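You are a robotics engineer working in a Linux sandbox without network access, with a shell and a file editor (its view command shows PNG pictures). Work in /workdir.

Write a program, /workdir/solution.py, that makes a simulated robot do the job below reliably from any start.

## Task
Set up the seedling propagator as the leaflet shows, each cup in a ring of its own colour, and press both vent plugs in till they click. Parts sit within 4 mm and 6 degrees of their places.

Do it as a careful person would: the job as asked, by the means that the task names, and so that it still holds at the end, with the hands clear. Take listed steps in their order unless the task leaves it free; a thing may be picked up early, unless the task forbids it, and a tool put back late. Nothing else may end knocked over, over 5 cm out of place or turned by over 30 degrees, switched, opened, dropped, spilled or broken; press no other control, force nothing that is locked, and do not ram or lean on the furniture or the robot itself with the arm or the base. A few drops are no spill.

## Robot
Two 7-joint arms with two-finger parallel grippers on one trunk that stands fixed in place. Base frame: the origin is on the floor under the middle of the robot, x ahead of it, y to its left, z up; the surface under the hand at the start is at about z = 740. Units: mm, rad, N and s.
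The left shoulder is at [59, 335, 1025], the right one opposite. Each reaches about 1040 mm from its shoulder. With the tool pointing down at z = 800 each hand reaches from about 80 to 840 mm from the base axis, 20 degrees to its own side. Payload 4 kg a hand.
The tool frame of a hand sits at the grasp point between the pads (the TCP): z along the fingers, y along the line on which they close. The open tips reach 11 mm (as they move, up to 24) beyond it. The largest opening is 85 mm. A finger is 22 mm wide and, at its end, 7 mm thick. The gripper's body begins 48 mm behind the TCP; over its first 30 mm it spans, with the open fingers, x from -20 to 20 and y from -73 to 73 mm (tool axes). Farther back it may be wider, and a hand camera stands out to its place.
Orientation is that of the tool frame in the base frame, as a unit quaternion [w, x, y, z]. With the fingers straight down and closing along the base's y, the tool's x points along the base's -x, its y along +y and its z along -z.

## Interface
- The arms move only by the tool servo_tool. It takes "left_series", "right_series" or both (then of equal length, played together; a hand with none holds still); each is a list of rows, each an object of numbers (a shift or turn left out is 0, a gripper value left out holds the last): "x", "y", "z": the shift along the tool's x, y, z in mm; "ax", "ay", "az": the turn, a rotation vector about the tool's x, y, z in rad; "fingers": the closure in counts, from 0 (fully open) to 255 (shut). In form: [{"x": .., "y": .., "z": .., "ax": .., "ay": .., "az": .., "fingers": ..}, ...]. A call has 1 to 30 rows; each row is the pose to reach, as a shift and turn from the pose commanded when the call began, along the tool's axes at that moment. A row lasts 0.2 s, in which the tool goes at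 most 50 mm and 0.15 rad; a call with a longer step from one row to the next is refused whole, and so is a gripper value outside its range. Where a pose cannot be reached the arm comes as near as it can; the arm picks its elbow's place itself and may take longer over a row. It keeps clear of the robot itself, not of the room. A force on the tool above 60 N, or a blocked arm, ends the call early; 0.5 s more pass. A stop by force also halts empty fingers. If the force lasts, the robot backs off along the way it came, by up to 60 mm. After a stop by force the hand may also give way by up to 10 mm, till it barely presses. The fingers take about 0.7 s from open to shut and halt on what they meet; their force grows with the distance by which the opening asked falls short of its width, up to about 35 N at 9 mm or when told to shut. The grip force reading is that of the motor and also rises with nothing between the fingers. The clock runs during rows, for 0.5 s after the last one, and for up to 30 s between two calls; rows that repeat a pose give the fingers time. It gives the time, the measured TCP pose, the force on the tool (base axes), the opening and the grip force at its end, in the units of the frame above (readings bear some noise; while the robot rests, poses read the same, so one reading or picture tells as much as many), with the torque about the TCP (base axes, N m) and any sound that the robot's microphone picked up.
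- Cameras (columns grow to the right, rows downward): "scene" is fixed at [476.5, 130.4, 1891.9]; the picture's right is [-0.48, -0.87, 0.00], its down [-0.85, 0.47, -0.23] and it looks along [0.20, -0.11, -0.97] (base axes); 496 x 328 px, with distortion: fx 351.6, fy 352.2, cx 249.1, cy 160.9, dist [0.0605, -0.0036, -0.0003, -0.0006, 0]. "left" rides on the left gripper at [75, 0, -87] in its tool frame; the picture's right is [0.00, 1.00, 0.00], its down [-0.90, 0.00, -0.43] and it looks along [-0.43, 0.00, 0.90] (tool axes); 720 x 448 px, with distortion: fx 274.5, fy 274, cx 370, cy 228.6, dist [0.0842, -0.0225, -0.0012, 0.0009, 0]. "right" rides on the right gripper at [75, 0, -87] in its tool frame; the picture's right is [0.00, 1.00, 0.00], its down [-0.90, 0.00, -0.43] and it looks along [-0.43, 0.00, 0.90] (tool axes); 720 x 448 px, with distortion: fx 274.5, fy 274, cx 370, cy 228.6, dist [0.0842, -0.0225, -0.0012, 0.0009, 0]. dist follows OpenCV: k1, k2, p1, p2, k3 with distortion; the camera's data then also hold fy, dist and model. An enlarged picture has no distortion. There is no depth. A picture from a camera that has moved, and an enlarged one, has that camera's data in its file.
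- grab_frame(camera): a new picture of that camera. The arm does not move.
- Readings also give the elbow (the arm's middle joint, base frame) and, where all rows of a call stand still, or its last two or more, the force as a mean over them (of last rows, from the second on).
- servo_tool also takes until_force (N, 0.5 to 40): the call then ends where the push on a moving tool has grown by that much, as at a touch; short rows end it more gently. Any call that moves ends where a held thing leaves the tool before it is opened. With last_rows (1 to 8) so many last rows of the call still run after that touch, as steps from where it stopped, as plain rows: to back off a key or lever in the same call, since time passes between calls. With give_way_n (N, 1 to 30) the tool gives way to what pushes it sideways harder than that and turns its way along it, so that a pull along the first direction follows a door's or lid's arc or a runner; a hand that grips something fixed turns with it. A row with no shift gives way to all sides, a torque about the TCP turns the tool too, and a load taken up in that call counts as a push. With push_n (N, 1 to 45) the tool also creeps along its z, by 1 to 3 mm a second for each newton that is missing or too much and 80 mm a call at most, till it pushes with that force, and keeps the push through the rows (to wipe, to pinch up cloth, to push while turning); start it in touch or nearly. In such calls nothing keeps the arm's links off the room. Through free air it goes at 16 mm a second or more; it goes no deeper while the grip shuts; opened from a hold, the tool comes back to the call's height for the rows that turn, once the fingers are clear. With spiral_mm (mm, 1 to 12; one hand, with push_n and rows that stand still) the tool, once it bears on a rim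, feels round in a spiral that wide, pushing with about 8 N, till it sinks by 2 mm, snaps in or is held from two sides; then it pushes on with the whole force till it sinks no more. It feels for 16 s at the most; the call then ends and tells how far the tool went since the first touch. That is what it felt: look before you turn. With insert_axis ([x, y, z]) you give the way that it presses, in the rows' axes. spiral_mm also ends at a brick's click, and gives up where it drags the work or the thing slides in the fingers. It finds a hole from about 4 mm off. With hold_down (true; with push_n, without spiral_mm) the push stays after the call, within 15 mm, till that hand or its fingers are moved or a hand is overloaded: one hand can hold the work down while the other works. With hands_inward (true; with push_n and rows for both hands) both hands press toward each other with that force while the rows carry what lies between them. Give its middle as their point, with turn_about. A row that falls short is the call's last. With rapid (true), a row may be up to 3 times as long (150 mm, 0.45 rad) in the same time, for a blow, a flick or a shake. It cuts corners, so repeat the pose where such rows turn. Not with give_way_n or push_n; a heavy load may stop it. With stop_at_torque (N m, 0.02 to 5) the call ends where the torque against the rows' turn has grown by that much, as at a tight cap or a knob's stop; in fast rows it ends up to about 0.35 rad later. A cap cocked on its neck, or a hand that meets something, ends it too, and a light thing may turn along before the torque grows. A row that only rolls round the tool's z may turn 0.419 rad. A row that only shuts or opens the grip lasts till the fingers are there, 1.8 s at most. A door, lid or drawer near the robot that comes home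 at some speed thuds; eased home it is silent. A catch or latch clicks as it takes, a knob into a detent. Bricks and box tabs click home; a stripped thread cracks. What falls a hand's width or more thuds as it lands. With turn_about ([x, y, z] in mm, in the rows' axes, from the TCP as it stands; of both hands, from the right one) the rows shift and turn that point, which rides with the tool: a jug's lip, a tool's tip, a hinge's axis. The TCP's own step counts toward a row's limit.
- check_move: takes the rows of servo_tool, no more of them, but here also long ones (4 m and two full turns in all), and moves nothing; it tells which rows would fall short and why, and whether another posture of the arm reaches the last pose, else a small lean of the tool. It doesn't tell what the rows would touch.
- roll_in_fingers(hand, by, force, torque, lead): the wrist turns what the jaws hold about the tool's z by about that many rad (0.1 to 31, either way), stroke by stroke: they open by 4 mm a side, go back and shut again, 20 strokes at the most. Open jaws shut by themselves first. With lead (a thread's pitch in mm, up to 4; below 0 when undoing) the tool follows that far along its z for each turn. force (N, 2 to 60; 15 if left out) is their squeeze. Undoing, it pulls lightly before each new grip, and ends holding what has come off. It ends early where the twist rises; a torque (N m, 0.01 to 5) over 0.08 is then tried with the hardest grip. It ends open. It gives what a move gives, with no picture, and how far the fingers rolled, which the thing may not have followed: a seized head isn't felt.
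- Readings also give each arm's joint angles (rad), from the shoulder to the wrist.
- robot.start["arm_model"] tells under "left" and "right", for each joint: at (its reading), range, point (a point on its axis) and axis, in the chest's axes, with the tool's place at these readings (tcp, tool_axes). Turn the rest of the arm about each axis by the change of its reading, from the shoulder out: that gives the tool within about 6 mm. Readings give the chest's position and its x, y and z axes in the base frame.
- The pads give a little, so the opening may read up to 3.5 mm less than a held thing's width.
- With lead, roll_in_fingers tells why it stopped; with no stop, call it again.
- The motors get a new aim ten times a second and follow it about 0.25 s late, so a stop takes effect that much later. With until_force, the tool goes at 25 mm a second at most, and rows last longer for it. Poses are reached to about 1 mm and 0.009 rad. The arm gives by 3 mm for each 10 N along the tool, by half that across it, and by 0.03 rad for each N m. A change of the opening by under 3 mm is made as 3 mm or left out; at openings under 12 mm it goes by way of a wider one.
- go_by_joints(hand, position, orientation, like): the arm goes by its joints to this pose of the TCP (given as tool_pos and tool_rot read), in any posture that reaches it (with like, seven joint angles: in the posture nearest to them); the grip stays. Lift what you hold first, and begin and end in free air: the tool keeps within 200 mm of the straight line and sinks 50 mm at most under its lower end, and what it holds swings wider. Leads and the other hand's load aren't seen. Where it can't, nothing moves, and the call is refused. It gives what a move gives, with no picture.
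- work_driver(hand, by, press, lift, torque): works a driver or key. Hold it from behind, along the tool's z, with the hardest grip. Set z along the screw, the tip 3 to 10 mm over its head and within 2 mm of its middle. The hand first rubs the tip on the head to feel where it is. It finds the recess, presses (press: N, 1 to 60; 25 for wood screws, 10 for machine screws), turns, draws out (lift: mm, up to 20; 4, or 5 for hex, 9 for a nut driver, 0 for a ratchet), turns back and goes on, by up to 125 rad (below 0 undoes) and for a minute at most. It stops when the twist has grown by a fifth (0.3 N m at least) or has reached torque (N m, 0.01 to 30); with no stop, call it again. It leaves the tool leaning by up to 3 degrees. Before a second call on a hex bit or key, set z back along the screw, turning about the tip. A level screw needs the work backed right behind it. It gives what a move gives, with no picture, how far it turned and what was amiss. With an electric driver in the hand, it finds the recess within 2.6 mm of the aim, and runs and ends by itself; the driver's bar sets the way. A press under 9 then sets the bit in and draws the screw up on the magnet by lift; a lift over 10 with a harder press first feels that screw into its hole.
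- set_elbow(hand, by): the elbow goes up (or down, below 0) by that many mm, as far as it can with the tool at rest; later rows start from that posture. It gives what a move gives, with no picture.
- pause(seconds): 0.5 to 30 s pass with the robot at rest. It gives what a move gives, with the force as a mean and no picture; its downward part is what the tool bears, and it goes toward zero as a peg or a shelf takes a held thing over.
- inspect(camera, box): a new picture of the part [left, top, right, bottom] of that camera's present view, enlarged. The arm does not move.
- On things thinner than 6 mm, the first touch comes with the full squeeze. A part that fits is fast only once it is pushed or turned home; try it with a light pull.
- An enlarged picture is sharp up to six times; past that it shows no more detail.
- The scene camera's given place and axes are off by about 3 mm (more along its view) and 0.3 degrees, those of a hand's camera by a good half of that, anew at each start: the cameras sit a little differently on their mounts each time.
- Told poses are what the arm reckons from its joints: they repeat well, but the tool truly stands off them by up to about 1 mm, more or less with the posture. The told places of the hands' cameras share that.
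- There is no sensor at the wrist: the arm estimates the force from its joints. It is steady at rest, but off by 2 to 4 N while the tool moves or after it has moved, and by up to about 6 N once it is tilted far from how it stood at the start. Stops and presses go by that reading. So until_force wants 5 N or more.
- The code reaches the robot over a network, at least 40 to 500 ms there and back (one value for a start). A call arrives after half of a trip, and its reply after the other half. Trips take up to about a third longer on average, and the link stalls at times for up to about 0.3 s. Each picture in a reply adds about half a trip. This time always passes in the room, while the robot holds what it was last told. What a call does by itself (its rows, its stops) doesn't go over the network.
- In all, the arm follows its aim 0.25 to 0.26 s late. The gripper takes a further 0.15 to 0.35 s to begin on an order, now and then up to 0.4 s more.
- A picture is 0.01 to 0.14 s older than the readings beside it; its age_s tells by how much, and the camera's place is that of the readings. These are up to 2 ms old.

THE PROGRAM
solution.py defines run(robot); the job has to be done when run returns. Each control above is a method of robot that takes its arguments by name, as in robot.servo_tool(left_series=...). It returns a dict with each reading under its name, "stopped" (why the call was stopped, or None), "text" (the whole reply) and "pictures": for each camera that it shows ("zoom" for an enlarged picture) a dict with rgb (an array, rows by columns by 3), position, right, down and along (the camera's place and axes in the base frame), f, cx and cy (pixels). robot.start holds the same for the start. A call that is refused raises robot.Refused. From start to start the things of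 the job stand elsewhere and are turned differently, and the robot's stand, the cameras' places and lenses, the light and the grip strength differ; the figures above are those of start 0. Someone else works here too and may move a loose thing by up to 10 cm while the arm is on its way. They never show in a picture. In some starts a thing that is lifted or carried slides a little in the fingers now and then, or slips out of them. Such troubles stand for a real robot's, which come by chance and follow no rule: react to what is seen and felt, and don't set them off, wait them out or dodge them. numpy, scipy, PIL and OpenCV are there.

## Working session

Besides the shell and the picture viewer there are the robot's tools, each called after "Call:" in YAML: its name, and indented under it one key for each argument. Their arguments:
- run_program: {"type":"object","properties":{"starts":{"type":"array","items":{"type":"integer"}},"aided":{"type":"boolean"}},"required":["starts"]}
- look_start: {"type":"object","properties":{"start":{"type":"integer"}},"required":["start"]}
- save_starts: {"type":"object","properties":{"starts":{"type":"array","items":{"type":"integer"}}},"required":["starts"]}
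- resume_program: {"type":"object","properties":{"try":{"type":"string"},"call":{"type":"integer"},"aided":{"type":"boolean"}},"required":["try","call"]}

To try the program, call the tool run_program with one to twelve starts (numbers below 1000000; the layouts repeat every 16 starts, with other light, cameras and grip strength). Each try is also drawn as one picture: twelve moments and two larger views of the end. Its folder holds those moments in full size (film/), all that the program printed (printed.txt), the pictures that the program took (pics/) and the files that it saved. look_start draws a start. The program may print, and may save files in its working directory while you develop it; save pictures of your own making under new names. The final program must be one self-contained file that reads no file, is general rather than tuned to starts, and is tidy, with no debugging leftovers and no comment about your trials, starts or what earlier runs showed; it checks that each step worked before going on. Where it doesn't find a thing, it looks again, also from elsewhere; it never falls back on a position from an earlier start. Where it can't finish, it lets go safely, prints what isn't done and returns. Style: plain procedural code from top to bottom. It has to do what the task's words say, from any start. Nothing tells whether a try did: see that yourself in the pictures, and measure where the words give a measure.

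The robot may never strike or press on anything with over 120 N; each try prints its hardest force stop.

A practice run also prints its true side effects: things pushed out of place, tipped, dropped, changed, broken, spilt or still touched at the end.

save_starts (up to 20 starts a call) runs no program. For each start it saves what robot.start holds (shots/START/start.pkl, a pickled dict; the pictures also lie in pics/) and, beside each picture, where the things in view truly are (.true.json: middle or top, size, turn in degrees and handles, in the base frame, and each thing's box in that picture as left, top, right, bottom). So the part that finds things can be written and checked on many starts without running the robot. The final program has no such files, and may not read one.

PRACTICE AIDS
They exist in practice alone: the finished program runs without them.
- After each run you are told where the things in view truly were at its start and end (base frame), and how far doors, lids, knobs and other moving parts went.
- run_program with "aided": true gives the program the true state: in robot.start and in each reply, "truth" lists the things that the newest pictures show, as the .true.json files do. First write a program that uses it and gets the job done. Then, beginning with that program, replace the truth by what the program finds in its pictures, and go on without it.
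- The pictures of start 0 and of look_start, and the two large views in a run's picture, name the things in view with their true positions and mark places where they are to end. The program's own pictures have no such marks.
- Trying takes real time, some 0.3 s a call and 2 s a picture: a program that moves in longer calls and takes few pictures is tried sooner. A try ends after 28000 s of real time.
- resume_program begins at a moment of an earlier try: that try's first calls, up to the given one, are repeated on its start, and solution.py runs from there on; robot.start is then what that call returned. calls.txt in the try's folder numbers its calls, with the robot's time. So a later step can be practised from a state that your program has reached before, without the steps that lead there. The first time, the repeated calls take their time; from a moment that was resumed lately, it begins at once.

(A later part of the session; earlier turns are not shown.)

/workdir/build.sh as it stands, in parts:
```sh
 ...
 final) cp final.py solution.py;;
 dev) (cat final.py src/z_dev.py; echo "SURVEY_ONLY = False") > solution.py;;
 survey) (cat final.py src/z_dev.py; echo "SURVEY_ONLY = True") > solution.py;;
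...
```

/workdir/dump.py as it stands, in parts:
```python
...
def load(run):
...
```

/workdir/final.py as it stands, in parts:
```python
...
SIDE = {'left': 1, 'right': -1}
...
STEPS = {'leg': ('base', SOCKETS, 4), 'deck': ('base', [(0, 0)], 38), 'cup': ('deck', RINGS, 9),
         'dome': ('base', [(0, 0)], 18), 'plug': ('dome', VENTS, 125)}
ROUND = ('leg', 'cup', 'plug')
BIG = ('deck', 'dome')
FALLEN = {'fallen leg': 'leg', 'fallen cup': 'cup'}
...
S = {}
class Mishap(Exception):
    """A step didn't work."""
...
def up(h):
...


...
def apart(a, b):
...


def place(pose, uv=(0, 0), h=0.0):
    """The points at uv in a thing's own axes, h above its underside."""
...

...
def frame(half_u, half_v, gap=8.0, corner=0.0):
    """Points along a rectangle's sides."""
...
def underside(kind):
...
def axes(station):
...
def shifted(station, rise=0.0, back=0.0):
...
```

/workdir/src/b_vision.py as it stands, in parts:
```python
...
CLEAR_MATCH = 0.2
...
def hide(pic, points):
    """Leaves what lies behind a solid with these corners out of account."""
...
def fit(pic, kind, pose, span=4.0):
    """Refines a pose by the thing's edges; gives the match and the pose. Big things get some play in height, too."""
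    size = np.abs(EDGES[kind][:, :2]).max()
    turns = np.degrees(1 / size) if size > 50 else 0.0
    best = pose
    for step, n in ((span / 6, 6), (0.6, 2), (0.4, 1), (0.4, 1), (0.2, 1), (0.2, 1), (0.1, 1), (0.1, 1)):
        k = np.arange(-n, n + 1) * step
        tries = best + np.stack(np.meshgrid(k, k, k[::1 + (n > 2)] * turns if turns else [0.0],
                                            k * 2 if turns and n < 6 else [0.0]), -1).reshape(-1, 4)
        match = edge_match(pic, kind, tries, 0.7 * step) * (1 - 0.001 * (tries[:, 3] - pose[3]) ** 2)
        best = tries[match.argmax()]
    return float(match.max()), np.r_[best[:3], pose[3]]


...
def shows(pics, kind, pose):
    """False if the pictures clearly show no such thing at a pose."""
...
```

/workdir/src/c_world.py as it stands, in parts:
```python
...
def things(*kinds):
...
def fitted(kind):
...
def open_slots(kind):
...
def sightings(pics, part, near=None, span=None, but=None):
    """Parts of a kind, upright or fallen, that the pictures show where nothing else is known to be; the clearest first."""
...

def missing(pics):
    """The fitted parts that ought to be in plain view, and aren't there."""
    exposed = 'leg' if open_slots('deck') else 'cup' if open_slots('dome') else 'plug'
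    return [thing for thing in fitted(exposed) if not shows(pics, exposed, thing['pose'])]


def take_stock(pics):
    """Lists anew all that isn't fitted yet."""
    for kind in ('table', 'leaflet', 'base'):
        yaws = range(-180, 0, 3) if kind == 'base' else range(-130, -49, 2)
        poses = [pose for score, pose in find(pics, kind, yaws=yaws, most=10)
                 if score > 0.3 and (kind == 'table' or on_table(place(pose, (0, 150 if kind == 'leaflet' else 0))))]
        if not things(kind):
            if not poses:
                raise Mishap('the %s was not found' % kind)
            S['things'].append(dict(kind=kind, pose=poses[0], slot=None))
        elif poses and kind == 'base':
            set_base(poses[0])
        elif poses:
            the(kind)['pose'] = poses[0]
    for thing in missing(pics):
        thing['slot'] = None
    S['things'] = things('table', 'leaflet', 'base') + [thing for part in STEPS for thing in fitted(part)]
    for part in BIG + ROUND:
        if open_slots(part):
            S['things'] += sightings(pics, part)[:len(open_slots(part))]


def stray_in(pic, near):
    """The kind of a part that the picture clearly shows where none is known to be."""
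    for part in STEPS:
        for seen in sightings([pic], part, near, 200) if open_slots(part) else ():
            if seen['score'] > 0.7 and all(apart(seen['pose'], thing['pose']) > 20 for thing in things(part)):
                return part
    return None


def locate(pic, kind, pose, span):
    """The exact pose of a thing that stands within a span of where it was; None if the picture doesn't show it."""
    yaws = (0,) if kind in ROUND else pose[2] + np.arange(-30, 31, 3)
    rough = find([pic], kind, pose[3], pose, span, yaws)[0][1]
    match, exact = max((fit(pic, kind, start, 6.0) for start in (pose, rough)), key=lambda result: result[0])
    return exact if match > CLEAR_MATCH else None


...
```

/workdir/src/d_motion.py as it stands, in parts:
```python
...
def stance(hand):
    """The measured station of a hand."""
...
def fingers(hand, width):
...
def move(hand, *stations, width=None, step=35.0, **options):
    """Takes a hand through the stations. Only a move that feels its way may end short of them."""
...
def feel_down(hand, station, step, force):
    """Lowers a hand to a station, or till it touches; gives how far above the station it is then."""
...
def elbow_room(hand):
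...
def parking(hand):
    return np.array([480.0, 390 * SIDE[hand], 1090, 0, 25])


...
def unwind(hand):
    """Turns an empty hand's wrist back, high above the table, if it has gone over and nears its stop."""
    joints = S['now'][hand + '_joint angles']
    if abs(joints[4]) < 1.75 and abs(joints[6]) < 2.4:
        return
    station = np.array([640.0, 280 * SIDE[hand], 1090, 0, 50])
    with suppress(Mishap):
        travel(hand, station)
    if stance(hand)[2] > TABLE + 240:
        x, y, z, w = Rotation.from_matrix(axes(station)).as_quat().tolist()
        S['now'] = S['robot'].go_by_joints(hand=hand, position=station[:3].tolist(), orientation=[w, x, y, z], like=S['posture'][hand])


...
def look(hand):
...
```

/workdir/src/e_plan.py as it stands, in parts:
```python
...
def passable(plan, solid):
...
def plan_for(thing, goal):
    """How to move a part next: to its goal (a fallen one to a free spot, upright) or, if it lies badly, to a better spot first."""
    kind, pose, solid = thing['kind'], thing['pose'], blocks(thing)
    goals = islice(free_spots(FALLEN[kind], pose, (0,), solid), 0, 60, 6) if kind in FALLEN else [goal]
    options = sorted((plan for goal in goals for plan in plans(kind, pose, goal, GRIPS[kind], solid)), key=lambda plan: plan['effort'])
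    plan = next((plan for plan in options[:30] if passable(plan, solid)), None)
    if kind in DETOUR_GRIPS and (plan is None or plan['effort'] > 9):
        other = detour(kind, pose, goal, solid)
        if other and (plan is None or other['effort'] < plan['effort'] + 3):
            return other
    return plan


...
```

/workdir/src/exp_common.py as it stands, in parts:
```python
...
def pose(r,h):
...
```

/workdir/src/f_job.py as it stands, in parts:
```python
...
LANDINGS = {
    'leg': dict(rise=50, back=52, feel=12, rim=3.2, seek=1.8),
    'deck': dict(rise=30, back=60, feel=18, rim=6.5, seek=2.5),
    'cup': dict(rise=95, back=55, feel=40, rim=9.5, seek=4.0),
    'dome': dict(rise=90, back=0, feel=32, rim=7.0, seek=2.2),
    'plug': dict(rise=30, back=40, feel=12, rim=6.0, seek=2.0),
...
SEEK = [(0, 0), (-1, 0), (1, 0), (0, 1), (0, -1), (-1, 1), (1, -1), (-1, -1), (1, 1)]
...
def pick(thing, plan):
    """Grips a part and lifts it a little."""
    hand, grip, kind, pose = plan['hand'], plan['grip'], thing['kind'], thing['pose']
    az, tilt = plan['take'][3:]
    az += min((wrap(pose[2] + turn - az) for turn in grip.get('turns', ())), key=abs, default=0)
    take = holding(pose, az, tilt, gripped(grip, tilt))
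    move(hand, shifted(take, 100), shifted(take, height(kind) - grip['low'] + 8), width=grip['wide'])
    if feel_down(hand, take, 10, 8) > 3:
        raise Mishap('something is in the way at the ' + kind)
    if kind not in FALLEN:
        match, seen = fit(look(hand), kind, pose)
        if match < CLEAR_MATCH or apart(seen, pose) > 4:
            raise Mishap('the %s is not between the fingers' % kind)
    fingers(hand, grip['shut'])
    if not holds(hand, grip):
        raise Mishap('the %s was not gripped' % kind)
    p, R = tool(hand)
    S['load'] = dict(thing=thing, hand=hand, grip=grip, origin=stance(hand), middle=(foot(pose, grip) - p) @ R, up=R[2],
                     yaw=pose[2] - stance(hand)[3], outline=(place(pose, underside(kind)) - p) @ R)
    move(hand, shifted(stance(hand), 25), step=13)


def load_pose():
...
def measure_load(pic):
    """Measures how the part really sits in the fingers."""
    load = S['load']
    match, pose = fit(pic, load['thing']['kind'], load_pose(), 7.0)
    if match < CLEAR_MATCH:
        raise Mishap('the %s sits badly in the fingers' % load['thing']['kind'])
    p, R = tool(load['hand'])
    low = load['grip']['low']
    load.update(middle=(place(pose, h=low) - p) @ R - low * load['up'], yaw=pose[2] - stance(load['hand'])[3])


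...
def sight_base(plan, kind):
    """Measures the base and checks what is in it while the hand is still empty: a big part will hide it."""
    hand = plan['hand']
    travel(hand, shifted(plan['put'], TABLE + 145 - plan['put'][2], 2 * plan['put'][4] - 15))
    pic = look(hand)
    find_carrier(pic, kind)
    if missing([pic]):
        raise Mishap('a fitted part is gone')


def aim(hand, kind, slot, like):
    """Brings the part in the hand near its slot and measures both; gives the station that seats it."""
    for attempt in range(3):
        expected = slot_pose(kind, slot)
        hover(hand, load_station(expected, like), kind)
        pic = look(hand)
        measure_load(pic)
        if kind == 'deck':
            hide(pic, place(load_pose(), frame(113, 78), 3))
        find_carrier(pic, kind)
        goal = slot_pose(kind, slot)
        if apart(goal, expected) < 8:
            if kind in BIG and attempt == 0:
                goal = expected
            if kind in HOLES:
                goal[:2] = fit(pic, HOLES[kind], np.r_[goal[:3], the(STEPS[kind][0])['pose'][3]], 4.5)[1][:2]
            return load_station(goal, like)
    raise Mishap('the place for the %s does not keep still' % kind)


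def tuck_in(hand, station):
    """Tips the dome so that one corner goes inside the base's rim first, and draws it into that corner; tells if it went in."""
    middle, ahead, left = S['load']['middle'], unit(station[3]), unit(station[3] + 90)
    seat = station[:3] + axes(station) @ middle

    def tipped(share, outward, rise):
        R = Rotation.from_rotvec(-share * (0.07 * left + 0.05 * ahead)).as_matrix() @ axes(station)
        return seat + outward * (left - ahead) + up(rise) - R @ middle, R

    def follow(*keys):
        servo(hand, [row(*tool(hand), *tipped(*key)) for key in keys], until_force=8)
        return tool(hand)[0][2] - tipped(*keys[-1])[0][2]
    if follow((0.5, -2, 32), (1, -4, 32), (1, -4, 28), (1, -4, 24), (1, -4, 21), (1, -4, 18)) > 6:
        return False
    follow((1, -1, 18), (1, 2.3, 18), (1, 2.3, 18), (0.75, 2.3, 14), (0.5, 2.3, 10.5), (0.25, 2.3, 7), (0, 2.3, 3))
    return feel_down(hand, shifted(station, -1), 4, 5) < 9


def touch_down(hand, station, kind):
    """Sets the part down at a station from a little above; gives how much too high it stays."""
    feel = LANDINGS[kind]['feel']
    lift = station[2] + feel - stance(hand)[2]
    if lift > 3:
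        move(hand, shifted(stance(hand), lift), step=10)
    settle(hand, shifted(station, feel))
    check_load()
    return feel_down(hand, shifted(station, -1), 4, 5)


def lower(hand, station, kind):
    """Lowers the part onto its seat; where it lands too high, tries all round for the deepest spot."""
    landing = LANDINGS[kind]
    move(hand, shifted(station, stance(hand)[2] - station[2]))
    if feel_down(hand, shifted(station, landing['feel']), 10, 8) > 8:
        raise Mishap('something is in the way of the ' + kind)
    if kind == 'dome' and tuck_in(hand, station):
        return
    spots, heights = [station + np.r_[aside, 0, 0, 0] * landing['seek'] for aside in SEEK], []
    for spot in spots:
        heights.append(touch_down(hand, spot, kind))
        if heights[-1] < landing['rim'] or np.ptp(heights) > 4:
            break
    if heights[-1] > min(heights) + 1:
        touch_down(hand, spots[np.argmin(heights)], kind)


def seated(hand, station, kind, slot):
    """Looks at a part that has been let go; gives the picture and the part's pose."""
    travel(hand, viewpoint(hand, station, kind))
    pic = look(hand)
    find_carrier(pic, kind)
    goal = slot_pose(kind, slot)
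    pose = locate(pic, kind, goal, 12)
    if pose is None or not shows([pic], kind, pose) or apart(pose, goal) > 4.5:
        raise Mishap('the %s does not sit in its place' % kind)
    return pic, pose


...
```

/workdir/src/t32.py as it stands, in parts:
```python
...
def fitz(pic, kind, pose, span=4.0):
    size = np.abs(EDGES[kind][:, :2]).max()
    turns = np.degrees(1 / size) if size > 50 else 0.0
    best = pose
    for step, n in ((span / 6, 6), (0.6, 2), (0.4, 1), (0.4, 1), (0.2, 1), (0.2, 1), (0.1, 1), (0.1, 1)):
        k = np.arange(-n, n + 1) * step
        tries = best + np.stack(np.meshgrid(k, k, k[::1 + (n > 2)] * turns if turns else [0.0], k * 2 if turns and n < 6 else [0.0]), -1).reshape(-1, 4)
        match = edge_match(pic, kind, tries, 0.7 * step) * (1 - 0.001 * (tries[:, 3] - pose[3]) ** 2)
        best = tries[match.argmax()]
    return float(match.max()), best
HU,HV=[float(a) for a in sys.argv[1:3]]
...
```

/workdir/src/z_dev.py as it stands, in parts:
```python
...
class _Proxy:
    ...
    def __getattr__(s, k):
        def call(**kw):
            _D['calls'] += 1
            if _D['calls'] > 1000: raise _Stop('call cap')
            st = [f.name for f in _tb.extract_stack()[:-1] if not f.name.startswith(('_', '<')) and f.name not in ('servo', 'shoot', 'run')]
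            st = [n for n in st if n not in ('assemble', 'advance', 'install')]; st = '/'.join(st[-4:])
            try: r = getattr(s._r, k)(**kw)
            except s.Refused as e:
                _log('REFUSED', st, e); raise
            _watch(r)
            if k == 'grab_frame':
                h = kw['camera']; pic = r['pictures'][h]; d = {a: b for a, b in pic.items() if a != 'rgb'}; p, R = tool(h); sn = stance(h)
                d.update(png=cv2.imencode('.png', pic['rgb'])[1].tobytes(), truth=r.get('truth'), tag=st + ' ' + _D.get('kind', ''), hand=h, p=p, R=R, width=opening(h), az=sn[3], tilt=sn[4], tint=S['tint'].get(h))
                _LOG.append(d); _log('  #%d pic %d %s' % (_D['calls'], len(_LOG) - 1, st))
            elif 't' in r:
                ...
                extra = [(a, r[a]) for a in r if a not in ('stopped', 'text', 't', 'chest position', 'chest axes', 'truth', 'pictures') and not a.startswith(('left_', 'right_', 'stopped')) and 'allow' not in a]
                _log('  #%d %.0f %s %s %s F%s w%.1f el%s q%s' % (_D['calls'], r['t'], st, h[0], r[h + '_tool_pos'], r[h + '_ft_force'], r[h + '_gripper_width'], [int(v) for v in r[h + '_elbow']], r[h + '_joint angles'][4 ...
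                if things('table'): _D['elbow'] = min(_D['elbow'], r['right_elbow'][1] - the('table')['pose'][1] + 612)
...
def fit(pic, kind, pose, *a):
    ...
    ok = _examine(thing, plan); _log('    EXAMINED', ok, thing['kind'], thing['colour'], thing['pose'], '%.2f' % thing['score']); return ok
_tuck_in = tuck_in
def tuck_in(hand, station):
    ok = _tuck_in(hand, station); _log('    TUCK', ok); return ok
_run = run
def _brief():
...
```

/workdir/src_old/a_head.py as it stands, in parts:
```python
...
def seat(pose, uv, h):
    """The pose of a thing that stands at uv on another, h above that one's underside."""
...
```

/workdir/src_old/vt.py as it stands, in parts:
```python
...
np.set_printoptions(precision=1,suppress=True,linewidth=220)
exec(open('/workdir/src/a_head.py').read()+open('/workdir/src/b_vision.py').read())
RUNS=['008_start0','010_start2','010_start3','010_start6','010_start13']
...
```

```bash
cd /workdir; grep -n -A3 "^def parking" src_bak_021/d_motion.py src_bak_023/d_motion.py; grep -n -A16 "^def survey" src_bak_023/d_motion.py; grep -v "    fit\| pic " runs/025_start124/log.txt | cut -c1-170 | sed -n '1,45p'; grep -c "joint 1" runs/0[12]*/log.txt | grep -v ":0"
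```

```text
src_bak_021/d_motion.py:117:def parking(hand):
src_bak_021/d_motion.py-118-    return np.array([480.0, 370 * SIDE[hand], 1000, 0, 25])
src_bak_021/d_motion.py-119-
src_bak_021/d_motion.py-120-
--
src_bak_023/d_motion.py:117:def parking(hand):
src_bak_023/d_motion.py-118-    return np.array([480.0, 370 * SIDE[hand], 1000, 0, 25])
src_bak_023/d_motion.py-119-
src_bak_023/d_motion.py-120-
147:def survey(count):
148-    """Looks over the whole table with both hands, each time from other places."""
149-    dx, dy = circle(45, 5)[count % 5] if count else (0, 0)
150-    pics = []
151-    for hand, side in SIDE.items():
152-        make_room(hand)
153-        shots = []
154-        for x, y, z, tilt in ((520, 350, 1020, 27), (740, 350, 1050, 42), (560, 60, 1020, 30)):
155-            travel(hand, np.array([x + dx, y * side - 40 + dy, z, 0, tilt]))
156-            shots.append(shoot(hand))
157-        S['tint'][hand] = table_tint([shot[0] for shot in shots])
158-        pics += [develop(*shot, S['tint'][hand]) for shot in shots]
159-    take_stock(pics)
  #1 1 unfold l [376.4, 8.7, 978.7] F[0.3, 0.1, 1.3] w85.1 el[180, 220, 1413] q[0.009, 1.162, 2.059]  
  #2 7 unfold/move l [481.1, 299.7, 1019.5] F[0.7, -1.3, 0.3] w85.1 el[182, 277, 1423] q[-0.168, 1.269, 0.817]  
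  #3 10 unfold/move l [481.6, 390.1, 1090.0] F[1.8, -0.3, 2.3] w85.1 el[49, 345, 1445] q[-0.059, 0.902, 0.22]  
  #4 11 unfold r [484.7, -397.3, 996.1] F[0.9, -0.5, -1.4] w85.1 el[219, -268, 1409] q[-0.314, 1.243, -2.382]  
  #5 16 unfold/move r [481.0, -299.9, 1019.2] F[0.7, 0.4, -0.6] w85.1 el[181, -306, 1427] q[-0.068, 1.251, -0.005]  
  #6 18 unfold/move r [479.7, -389.9, 1089.9] F[0.2, 1.0, -2.1] w85.1 el[47, -336, 1445] q[-0.084, 0.902, 0.229]  
  #7 20 survey/travel/move l [519.7, 309.8, 1019.9] F[0.8, -0.3, 1.1] w85.1 el[101, 308, 1442] q[-0.099, 0.616, 0.059]  
  #9 23 survey/travel/move l [740.1, 311.2, 1050.9] F[-1.8, 1.4, 0.4] w85.1 el[243, 267, 1397] q[-0.478, 0.476, 0.342]  
  #11 27 survey/travel/move l [559.4, 20.2, 1019.9] F[0.0, 1.3, -0.9] w85.1 el[124, 126, 1386] q[-0.166, 0.771, -0.485]  
  #13 31 get_ready/park/travel/move l [480.6, 390.2, 1090.1] F[-0.4, 0.4, -0.1] w85.1 el[45, 382, 1442] q[0.101, 0.906, 0.07]  
  #14 33 survey/travel/move r [520.1, -390.3, 1019.9] F[0.6, 0.9, 1.7] w85.1 el[107, -332, 1443] q[-0.215, 0.63, 0.351]  
  #16 36 survey/travel/move r [740.1, -388.8, 1050.1] F[-0.7, 0.2, -0.4] w85.1 el[248, -330, 1400] q[-0.454, 0.483, 0.48]  
  #18 40 survey/travel/move r [560.2, -99.3, 1020.7] F[2.0, -0.1, 0.1] w85.1 el[138, -201, 1418] q[0.033, 0.674, -0.515]  
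STOCK table [ 840. -140.  -90.    0.] 0.00; leaflet [ 922.5 -215.   -88.     0. ] 0.00; base [ 772.5 -145.   -90.     0. ] 0.00; deck [ 815. -420.  -90.    0.] 0.87; dome
PLAN leg [547.5 242.5   0.    0. ] -> [835. -46. -90.   4.] effort 6.7 right [46.5 50. ] [49.1 50. ] 15 0.1s
  #20 64 examine/examine/travel/move r [515.7, 209.1, 891.7] F[1.4, -0.9, -0.4] w85.1 el[213, -96, 1339] q[0.117, -0.225, -0.243]  
    EXAMINED True leg None [546.7 243.5   0.    0. ] 0.95
  #22 68 pick/move r [536.1, 231.2, 817.1] F[1.0, -0.5, -0.1] w37.6 el[245, -52, 1280] q[0.094, -0.307, -0.244]  
  #23 70 pick/feel_down/feel_down/move r [536.3, 232.7, 781.3] F[1.4, -1.4, 1.2] w37.6 el[254, -35, 1255] q[0.075, -0.37, -0.243]  
    FELT10 short 0.1 miss [0.4 0.6] 
  #25 72 pick/fingers r [536.1, 232.7, 781.3] F[1.3, -0.5, 0.2] w14.8 el[251, -33, 1254] q[0.061, -0.368, -0.244]  
  #26 73 pick/move r [535.6, 231.9, 806.3] F[1.5, 1.1, -1.8] w14.8 el[244, -44, 1273] q[0.068, -0.325, -0.239]  
  #27 78 aim/hover/travel/move r [792.5, -95.4, 834.9] F[0.9, -0.1, 1.0] w14.8 el[431, -479, 1154] q[0.86, 0.295, 0.293]  
  #29 80 lower/lower/move r [825.7, -57.1, 834.6] F[1.2, -1.2, -1.3] w14.8 el[452, -439, 1132] q[0.84, 0.374, 0.328]  
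  #30 82 lower/feel_down/feel_down/move r [825.4, -58.1, 797.2] F[0.5, 0.2, 0.8] w14.8 el[456, -435, 1115] q[0.853, 0.312, 0.321]  
    FELT10 short -0.1 miss [-0.1 -0.3] leg true off [-0.5 -2. ] yaw 0 z 16 tilt 0
  #31 83 lower/touch_down/settle/move r [825.2, -58.2, 796.7] F[0.5, 0.0, 0.0] w14.8 el[457, -439, 1110] q[0.852, 0.321, 0.346]  
  #32 84 touch_down/feel_down/feel_down/move r [826.0, -57.8, 785.3] F[1.3, -0.6, 2.8] w14.8 el[459, -438, 1102] q[0.857, 0.305, 0.353]  
    FELT4 short 1.0 miss [0.5 0. ] leg true off [ 0.5 -1. ] yaw 0 z 4 tilt 0
  #33 86 let_go/fingers r [825.7, -58.0, 784.8] F[1.2, -0.3, 1.4] w23.2 el[459, -438, 1102] q[0.857, 0.305, 0.353]  
  #34 87 let_go/move r [825.8, -57.7, 854.7] F[1.2, 0.2, 0.3] w23.2 el[448, -439, 1145] q[0.805, 0.396, 0.34]  
  #35 89 seated/travel/move r [805.9, -80.0, 896.0] F[1.2, 0.1, -1.1] w85.1 el[427, -462, 1180] q[0.82, 0.419, 0.279]  
PLAN leg [600.  127.5   0.    0. ] -> [ 835.6 -243.2  -89.7    4. ] effort 7.3 left [-19.1  60. ] [-44.7  60. ] 15 0.1s
  #37 92 get_ready/park/travel/move r [699.2, -218.3, 975.1] F[3.0, -0.2, 0.2] w85.1 el[288, -467, 1351] q[0.675, 0.414, -0.113]  
  #38 94 get_ready/park/travel/move r [552.8, -342.9, 1056.7] F[1.1, 1.2, -0.5] w85.1 el[114, -437, 1428] q[0.349, 0.726, -0.103]  
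  #39 96 get_ready/park/travel/move r [480.1, -390.7, 1090.3] F[1.4, 1.1, -1.2] w85.1 el[49, -328, 1445] q[-0.11, 0.904, 0.29]  
  #40 101 examine/examine/travel/move l [552.8, 144.1, 887.9] F[-0.3, 0.4, 0.9] w85.1 el[360, 372, 1315] q[-0.26, -1.15, 0.541]  
    EXAMINED True leg None [598.7 126.5   0.    0. ] 0.91
  #42 104 pick/move l [580.4, 132.7, 814.6] F[-0.8, -1.3, 1.6] w37.6 el[435, 406, 1200] q[-0.185, -1.311, 0.738]  
  #43 106 pick/feel_down/feel_down/move l [580.7, 133.2, 779.2] F[0.4, -0.5, 0.2] w37.6 el[455, 417, 1143] q[-0.126, -1.393, 0.803]  
    FELT10 short 0.4 miss [0.6 0.3] 
  #45 108 pick/fingers l [580.5, 133.1, 779.2] F[0.5, -0.6, 0.2] w14.8 el[455, 417, 1143] q[-0.126, -1.393, 0.803]  
  #46 110 pick/move l [580.3, 133.3, 803.7] F[-0.3, 2.3, -0.9] w14.8 el[444, 419, 1170] q[-0.183, -1.358, 0.806]  
  #47 114 aim/hover/travel/move l [746.6, -126.6, 883.0] F[0.7, -1.3, -1.1] w14.8 el[479, 353, 1029] q[-0.745, -0.841, 2.129]  [('left hand out of reach, approached as fa
PRINT Looking again, as the left hand did not get through: it fell short
runs/025_start111/log.txt:5
runs/025_start112/log.txt:3
runs/025_start115/log.txt:3
runs/025_start117/log.txt:4
runs/025_start121/log.txt:3
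runs/025_start124/log.txt:1
```

```bash
cd /workdir; grep -v "    fit\| pic " runs/025_start115/log.txt | cut -c1-220 | grep -A1 -B1 "PLAN\|PRINT\|EXAM\|STOCK" | head -70; n=$(grep -n "does not sit" runs/025_start121/log.txt | cut -d: -f1); sed -n "$((n-7)),$((n))p" runs/025_start121/log.txt | cut -c1-200
```

```text
  #18 41 survey/travel/move r [561.0, -99.4, 1019.1] F[-1.6, -2.8, -0.4] w85.3 el[176, -263, 1424] q[0.468, 0.728, -0.888]  
STOCK table [850.   12.5 -90.    0. ] 0.00; leaflet [922.5  45.  -94.    0. ] 0.00; base [772.5   5.  -90.    0. ] 0.00; deck [ 872.5 -390.  -135.     0. ] 0.81; dome [790.  332.5 -87.    0. ] 0.87; leg [647.5 345.    0.
PLAN leg [602.5 370.    0.    0. ] -> [835. 104. -90.   4.] effort 7.8 left [ 3.3 35. ] [14.5 35. ] 15 0.1s
  #20 64 get_ready/park/travel/move r [496.3, -332.6, 1075.8] F[-3.6, 0.9, -1.0] w85.3 el[60, -335, 1446] q[-0.014, 0.826, 0.026]  
--
  #22 69 examine/examine/travel/move l [562.7, 368.9, 893.2] F[-1.2, 0.3, 0.5] w85.3 el[219, 365, 1413] q[-0.607, -0.07, 0.649]  
    EXAMINED True leg None [600.6 365.4   0.    0. ] 1.00
  #24 73 pick/move l [591.9, 364.5, 819.4] F[-1.7, -0.6, 1.4] w38.0 el[300, 410, 1361] q[-0.559, -0.29, 0.639]  
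--
  #37 94 seated/travel/move l [797.5, 95.0, 897.7] F[-1.6, 0.3, 0.8] w84.8 el[318, 59, 1218] q[-0.621, 0.785, -0.38]  
PLAN leg [635.  157.5   0.    0. ] -> [833.7 -91.  -90.3   4. ] effort 5.4 left [-15.6  50. ] [-47.1  50. ] 15 0.1s
  #39 98 examine/examine/travel/move l [590.8, 169.9, 892.5] F[-2.7, -1.1, 2.6] w84.8 el[270, 291, 1387] q[-0.161, -0.527, 0.162]  
    EXAMINED True leg None [633.9 156.5   0.    0. ] 0.95
  #41 102 pick/move l [618.9, 160.5, 817.0] F[-1.0, 0.5, 2.1] w37.6 el[351, 274, 1324] q[-0.124, -0.714, 0.145]  
--
  #53 122 seated/travel/move l [803.2, -58.2, 895.3] F[-0.8, -0.6, 1.2] w84.8 el[428, 305, 1225] q[0.283, 0.269, 0.393]  
PLAN leg [757.5 475.    0.    0. ] -> [710.9 107.1 -89.9   4. ] effort 26.5 left [-59.5  60. ] [12.2 60. ] 15 0.1s
  #55 128 examine/examine/travel/move l [732.0, 517.8, 888.1] F[-0.5, -0.9, 1.6] w84.8 el[290, 680, 1062] q[0.312, 1.262, 1.494]  
PRINT Looking again, as the leg is not where it was
  #57 129 withdraw/fingers l [732.1, 517.7, 888.3] F[-0.5, -0.8, 1.7] w84.8 el[290, 680, 1062] q[0.312, 1.262, 1.494]  
--
  #72 157 survey/travel/move r [574.4, -57.4, 1019.8] F[-0.1, -2.0, 2.1] w85.3 el[169, -201, 1410] q[0.204, 0.74, -0.716]  
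STOCK table [852.5  17.5 -90.    0. ] 0.00; leaflet [922.5  45.  -94.    0. ] 0.00; base [772.5   7.5 -90.    0. ] 0.00; leg [835.  106.5 -90.    4. ] 0; leg [835.  -91.5 -90.    4. ] 1; deck [ 875. -390. -135.    0.] 0.
PLAN fallen leg [937.5 612.5 345.    0. ] -> [612.5 497.5  80.    0. ] effort 9.6 left [-15.  65.] [80. 65.] 15 3.1s
  #74 182 get_ready/park/travel/move r [496.2, -334.5, 1078.7] F[-0.5, 1.6, -2.0] w85.3 el[58, -337, 1446] q[0.002, 0.827, 0.023]  
--
  #76 189 examine/examine/travel/move l [887.6, 628.3, 873.0] F[-2.1, -0.2, 2.5] w84.8 el[320, 650, 1102] q[-0.227, 0.405, 1.395]  
PRINT Looking again, as the fallen leg is not where it was
  #78 190 withdraw/fingers l [887.6, 628.0, 873.3] F[-2.0, -0.2, 2.5] w84.8 el[320, 650, 1102] q[-0.227, 0.405, 1.395]  
--
  #93 219 survey/travel/move r [523.5, -73.5, 1020.5] F[-0.2, -0.6, -0.9] w85.3 el[98, -173, 1413] q[-0.073, 0.689, -0.49]  
STOCK table [852.5  17.5 -90.    0. ] 0.00; leaflet [925.  40. -94.   0.] 0.00; base [775.    7.5 -90.    0. ] 0.00; leg [837.5 106.5 -90.    4. ] 0; leg [837.5 -91.5 -90.    4. ] 1; deck [ 875. -390. -135.    0.] 0.85; 
PLAN none fallen leg [902.5 460.  270.    0. ] 1.3s
PLAN leg [647.5 345.    0.    0. ] -> [712.5 106.5 -90.    4. ] effort 7.9 left [ 0.9 35. ] [12.2 35. ] 15 0.1s
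  #95 242 get_ready/park/travel/move r [479.4, -389.8, 1089.5] F[-1.9, -0.6, -0.2] w85.3 el[43, -402, 1439] q[0.185, 0.911, -0.014]  
--
  #97 246 examine/examine/travel/move l [608.2, 344.9, 893.6] F[-1.9, 0.5, -0.1] w84.8 el[246, 340, 1401] q[-0.401, 0.024, 0.414]  
    EXAMINED True leg None [644.9 342.9   0.    0. ] 1.00
  #99 251 pick/move l [636.3, 343.0, 819.6] F[-1.3, -0.2, 1.2] w37.2 el[319, 369, 1353] q[-0.356, -0.173, 0.405]  
--
  #114 274 seated/travel/move l [670.1, 98.1, 897.1] F[-1.2, 0.6, 0.2] w85.3 el[220, 51, 1298] q[-0.548, 0.508, -0.309]  
PLAN none fallen leg [902.5 460.  270.    0. ] 1.4s
PRINT Looking again, as no leg was found within reach
  #116 277 withdraw/fingers l [670.2, 98.1, 896.9] F[-1.1, 0.6, 0.3] w85.3 el[220, 51, 1298] q[-0.548, 0.508, -0.309]  
--
  #137 311 survey/travel/move r [523.4, -126.9, 1020.4] F[0.2, -1.5, -0.4] w85.3 el[196, -353, 1422] q[0.871, 0.855, -1.196]  
STOCK table [850.  15. -90.   0.] 0.00; leaflet [922.5  45.  -94.    0. ] 0.00; base [775.    7.5 -90.    0. ] 0.00; leg [837.5 106.5 -90.    4. ] 0; leg [837.5 -91.5 -90.    4. ] 1; leg [712.5 106.5 -90.    4. ] 2; deck
PLAN none fallen leg [905. 475. 285.   0.] 1.4s
PRINT Looking again, as no leg was found within reach
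  #139 334 get_ready/park/travel/move r [498.3, -272.5, 1059.2] F[-0.8, -1.5, -0.6] w85.3 el[86, -391, 1439] q[0.429, 0.798, -0.529]  
--
  #146 346 survey/travel/move l [611.4, 35.8, 1026.8] F[-0.9, 0.1, 0.9] w85.3 el[403, 345, 1267] q[1.538, 1.538, -1.431]  [('left hand out of reach, approached as far as the arm can', 'row 10 (row 10: joint 1 at its end 
PRINT Looking again, as the left hand did not get through: it fell short
  #147 349 survey/travel/move l [565.0, 310.2, 1019.7] F[-1.6, 0.2, 1.1] w85.3 el[295, 595, 1251] q[1.36, 1.485, -1.122]  
--
  #151 356 survey/travel/move l [616.9, 36.8, 1022.3] F[-1.5, 0.4, 0.8] w85.3 el[402, 346, 1269] q[1.494, 1.51, -1.386]  [('left hand out of reach, approached as far as the arm can', 'row 12 (row 12: joint 1 at its end (
PRINT Looking again, as the left hand did not get through: it fell short
  #152 360 survey/travel/move l [533.5, 353.8, 1020.0] F[-0.7, 0.4, 0.6] w85.3 el[251, 631, 1247] q[1.319, 1.477, -1.073]  
--
  #169 386 survey/travel/move r [573.9, -57.5, 1019.2] F[-2.8, -1.0, -0.3] w85.3 el[297, -335, 1372] q[1.105, 1.114, -1.335]  
STOCK table [842.5   7.5 -90.    0. ] 0.00; leaflet [925.  45. -94.   0.] 0.00; base [772.5   7.5 -90.    0. ] 0.00; leg [835.  106.5 -90.    4. ] 0; leg [835.  -91.5 -90.    4. ] 1; leg [710.  106.5 -90.    4. ] 2; deck
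PLAN leg [502.5 177.5   0.    0. ] -> [710.  -91.5 -90.    4. ] effort 10.5 right [45.6 35. ] [98.9 35. ] 15 0.2s
  #171 408 examine/examine/travel/move r [553.3, 9.5, 979.5] F[-1.3, -0.6, -0.4] w85.3 el[406, -346, 1264] q[1.538, 1.375, -1.417]  [('right hand out of reach, approached as far as the arm can', 'row 4 (row 4: joint 1 at
PRINT Looking again, as the right hand did not get through: it fell short
  #172 408 withdraw/fingers r [553.8, 9.0, 979.0] F[-2.3, -0.4, -0.2] w85.3 el[406, -346, 1264] q[1.536, 1.374, -1.417]  
--
  #176 416 get_ready/park/travel/move r [508.2, -237.0, 1048.6] F[-1.9, -1.5, -0.9] w85.3 el[223, -529, 1358] q[1.075, 1.194, -1.079] stopped in row 4 (right hand): the arm was blocked (upper arm on something outside); t
PRINT Looking again, as the right hand did not get through: stopped in row 4 (right hand): the arm was blocked (upper arm on something outside); the commanded pose is now the measured one
  #177 418 get_ready/park/travel/move r [504.3, -251.7, 1053.8] F[-2.0, -1.7, 0.3] w85.3 el[200, -532, 1367] q[1.023, 1.164, -1.016] stopped in row 4 (right hand): the arm was blocked (upper arm on something outside); th
PRINT Looking again, as the right hand did not get through: stopped in row 4 (right hand): the arm was blocked (upper arm on something outside); the commanded pose is now the measured one
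  #323 607 let_go/move l [805.9, 19.0, 957.7] F[1.7, -0.2, -1.0] w68.5 el[380, 221, 1275] q[0.96, 0.836, -1.016]  
  #324 609 seated/travel/move l [745.5, 8.6, 1013.8] F[2.0, -0.3, -0.8] w85.1 el[336, 230, 1325] q[0.958, 0.897, -1.089]  
  #325 pic 55 seated/look
    fit base 0.18 [820.2   9.6 -90.2   0. ] err [ 10.2 -10.4  -0.2   0. ] tilt 0
    fit base 0.42 [809.9   9.5 -90.    0. ] err [ -0.1 -10.5  -0.    0. ] tilt 0
    fit dome 0.55 [810.4  18.1 -90.2  18. ] err [-1.6  0.1 -0.2  0. ] tilt 0
    fit dome 0.59 [810.9  19.  -90.2  18. ] err [-1.1  1.  -0.2  0. ] tilt 0
PRINT Looking again, as the dome does not sit in its place
```

```bash
cd /workdir; cat > src/ed.py <<'E'
def sub(f,a,b):
    f='/workdir/src/'+f; s=open(f).read(); assert s.count(a)==1,(f,a,s.count(a)); open(f,'w').write(s.replace(a,b))
def cut(f,a,b,new=''):
    f='/workdir/src/'+f; s=open(f).read(); i=s.index(a); j=s.index(b,i); open(f,'w').write(s[:i]+new+s[j:])
E
mv src/ed.py ed.py; python3 - <<'E'
from ed import *
sub('d_motion.py','np.array([480.0, 390 * SIDE[hand], 1090, 0, 25])','np.array([500.0, 390 * SIDE[hand], 1080, 0, 5])')
sub('d_motion.py','(520, 350, 1020, 27)','(510, 350, 1020, 17)')
sub('d_motion.py','''    """Turns an empty hand's wrist back, high above the table, if it has gone over and nears its stop."""
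    joints = S['now'][hand + '_joint angles']
    if abs(joints[4]) < 1.75 and abs(joints[6]) < 2.4:
        return
''','''    """Brings an arm with an empty hand back to its first posture, high above the table, if its joints have wound up."""
    twists = np.abs(S['now'][hand + '_joint angles'][::2])
    if (twists < (2.0, 2.0, 1.75, 2.4)).all() and elbow_room(hand) > 85:
        return
''')
cut('c_world.py','def missing','def take_stock','''def missing(pics, thing):
    """Whether a fitted part ought to be in plain view, and isn't there."""
    covers = [cover['kind'] for cover in things(*BIG) if cover['pose'][3] > 0]
    exposed = 'plug' if 'dome' in covers else 'cup' if 'deck' in covers else 'leg'
    return thing['kind'] == exposed and thing['slot'] is not None and not shows(pics, exposed, thing['pose'])


def list_loose(pics, parts):
    for part in parts:
        if open_slots(part):
            S['things'] += sightings(pics, part)[:len(open_slots(part))]


''')
cut('c_world.py',"    for thing in missing(pics):",'\n\ndef stray_in','''    S['things'] = things('table', 'leaflet', 'base') + [thing for part in STEPS for thing in fitted(part)]
    list_loose(pics, BIG)
    S['things'] = [thing for thing in S['things'] if not missing(pics, thing)]
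    for pic, dome in product(pics, things('dome')):
        if dome['pose'][3] == 0:
            # Its clear walls look much like metal.
            hide(pic, np.vstack([place(dome['pose'], frame(127, 92), h) for h in (0, 105)]))
    list_loose(pics, ROUND)
''')
sub('c_world.py','    return exact if match > CLEAR_MATCH else None','    return np.r_[exact[:3], pose[3]] if match > CLEAR_MATCH else None')
sub('b_vision.py','return float(match.max()), np.r_[best[:3], pose[3]]','return float(match.max()), best')
sub('f_job.py','    if missing([pic]):',"    if any(missing([pic], thing) for thing in S['things']):")
cut('f_job.py','def tuck_in','def touch_down')
cut('f_job.py','def lower','def seated','''def seek_seat(hand, station, kind):
    """Sets a part down; where it lands too high, tries all round for the deepest spot."""
    landing = LANDINGS[kind]
    spots, heights = [station + np.r_[aside, 0, 0, 0] * landing['seek'] for aside in SEEK], []
    for spot in spots:
        heights.append(touch_down(hand, spot, kind))
        if heights[-1] < landing['rim'] or np.ptp(heights) > 4:
            break
    if heights[-1] > min(heights) + 1:
        touch_down(hand, spots[np.argmin(heights)], kind)


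def seat_dome(hand, station):
    """Sets the dome down inside the base's rim. Where it catches it swings toward that side, and is tried the other way."""
    for _ in range(3):
        if touch_down(hand, station, 'dome') < LANDINGS['dome']['rim']:
            return
        swing = load_pose()[:2] - (station[:3] + axes(station) @ S['load']['middle'])[:2]
        station = station - np.r_[swing / np.linalg.norm(swing), 0, 0, 0] * LANDINGS['dome']['seek']
    raise Mishap('the dome stays on the rim')


def lower(hand, station, kind):
    """Lowers the part onto its seat."""
    move(hand, shifted(station, stance(hand)[2] - station[2]))
    if feel_down(hand, shifted(station, LANDINGS[kind]['feel']), 10, 8) > 8:
        raise Mishap('something is in the way of the ' + kind)
    if kind == 'dome':
        seat_dome(hand, station)
    else:
        seek_seat(hand, station, kind)


''')
sub('f_job.py',"back=0, feel=32, rim=7.0, seek=2.2","back=0, feel=20, rim=4.5, seek=2.0")
sub('f_job.py',"    return feel_down(hand, shifted(station, -1), 4, 5)\n","    return feel_down(hand, shifted(station, -1), 3, 5)\n")
sub('f_job.py','''            if kind in BIG and attempt == 0:
                goal = expected
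''','''            if kind in BIG and attempt == 0:
                goal = expected if kind == 'deck' else (goal + expected) / 2
''')
sub('f_job.py','''    if feel_down(hand, take, 10, 8) > 3:
        raise Mishap('something is in the way at the ' + kind)
    if kind not in FALLEN:
        match, seen = fit(look(hand), kind, pose)
        if match < CLEAR_MATCH or apart(seen, pose) > 4:
            raise Mishap('the %s is not between the fingers' % kind)
''','''    if feel_down(hand, take, 10, 8) > (3 if pose[3] == 0 else 10):
        raise Mishap('something is in the way at the ' + kind)
    match, seen = (1.0, pose) if kind in FALLEN else fit(look(hand), kind, pose)
    if match < CLEAR_MATCH or apart(seen, pose) > 4:
        raise Mishap('the %s is not between the fingers' % kind)
''')
sub('f_job.py','''                     yaw=pose[2] - stance(hand)[3], outline=(place(pose, underside(kind)) - p) @ R)
''','''                     yaw=pose[2] - stance(hand)[3], outline=(place(pose, underside(kind)) - p) @ R,
                     bias=(place(pose) - place(seen)) @ R * (kind in BIG))
''')
sub('f_job.py','''    """Measures how the part really sits in the fingers."""''','''    """Measures how the part really sits in the fingers.

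    The base is seen from farther off than a big part in the hand. The bias takes out what the camera's own error makes of that.
    """''')
sub('f_job.py',"- low * load['up'], yaw","- low * load['up'] + load['bias'], yaw")
sub('f_job.py',"apart(pose, goal) > 4.5:","apart(pose, goal) > (6 if kind == 'dome' else 4.5):")
sub('e_plan.py','''    plan = next((plan for plan in options[:30] if passable(plan, solid)), None)
''','''    askew = kind in BIG and pose[3] > 0
    plan = None if askew else next((plan for plan in options[:30] if passable(plan, solid)), None)
''')
cut('z_dev.py','_tuck_in = tuck_in','_run = run')
sub('z_dev.py',"r[h + '_joint angles'][4:])","[round(v, 1) for v in r[h + '_joint angles']])")
E
./build.sh dev; cat src/t24.py; grep STOCK runs/025_start115/log.txt | cut -d';' -f4- | tr ';' '\n' | grep "leg" | tr '\n' ';' | cut -c1-1500
```

```text
1225 final.py
# take_stock on saved surveys, against truth
exec(open('/workdir/src/t21.py').read().split("if __name__")[0])
from multiprocessing import Pool
NAME={'leg':'deck leg','cup':'seedling cup','plug':'vent plug','deck':'cup deck','dome':'clear dome'}
def work(a):
    pics=survey_pics(*a); out=[]; S['things']=[]; t0=time.process_time()
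    take_stock(pics); dt=time.process_time()-t0
    S['things']=things('table','leaflet','base'); tb=the('table')['pose']
    for part in BIG+ROUND:
        T={}
        for t in truths(pics,NAME[part]): T[t['name'],tuple(int(v/12) for v in t['centre'])]=t
        T=[t for t in T.values() if t['centre'][2]>740]; seen=sightings(pics,part); used=[]
        for s in seen:
            c=[t for t in T if apart(t['centre'],s['pose'])<28]
            if c and not any(c[0] is u for u in used):
                used+=c; ok=(c[0]['tilt']>5)==(s['kind'] in FALLEN)
                out.append((part,'true' if ok else 'form',s['score'],a,s['kind'],s['pose'],s['pose'][0]-(tb[0]-350))); S['things'].append(s)
            else: out.append((part,'false',s['score'],a,s['kind'],s['pose'],s['pose'][0]-(tb[0]-350)))
        for t in T:
            if not any(t is u for u in used): out.append((part,'missed',0,a,t['tilt'],t['centre'],0))
    return out,dt
if __name__=='__main__':
    A=[('020_51',25),('020_51',31),('020_52',26),('020_53',26),('020_55',24),('020_57',23),('020_58',25),('020_58',31),('016_42',16),('022_79',20),('022_67',22)]+[('022_%d'%s,0) for s in (63,64,65,66,67,68,73,75,76,79)]+[('016_%d'%s,0) for s in range(40,51)]+[('015_%d'%s,0) for s in range(32,38)]
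    res=Pool(2).map(work,A); R=sum([r[0] for r in res],[]); print('cpu',np.mean([r[1] for r in res]))
    for key in sorted({r[:2] for r in R}):
        X=sorted([r for r in R if r[:2]==key],key=lambda r:r[2]*(1 if key[1]=='true' else -1)); print(key,len(X),'edge min %.0f'%min(r[6] for r in X))
        for r in X[:3 if key[1]=='true' else 8]: print('    %.2f'%r[2],*r[3:6],'%.0f'%r[6])
 leg [647.5 345.    0.    0. ] 0.82; leg [602.5 370.    0.    0. ] 0.79; leg [635.  157.5   0.    0. ] 0.75; leg [757.5 475.    0.    0. ] 0.41; leg [835.  106.5 -90.    4. ] 0; leg [835.  -91.5 -90.    4. ] 1; leg [647.5 345.    0.    0. ] 0.80; fallen leg [937.5 612.5 345.    0. ] 0.54; leg [837.5 106.5 -90.    4. ] 0; leg [837.5 -91.5 -90.    4. ] 1; leg [647.5 345.    0.    0. ] 0.81; fallen leg [902.5 460.  270.    0. ] 0.57; leg [837.5 106.5 -90.    4. ] 0; leg [837.5 -91.5 -90.    4. ] 1; leg [712.5 106.5 -90.    4. ] 2; fallen leg [905. 475. 285.   0.] 0.60; leg [835.  106.5 -90.    4. ] 0; leg [835.  -91.5 -90.    4. ] 1; leg [710.  106.5 -90.    4. ] 2; leg [502.5 177.5   0.    0. ] 0.74;
```

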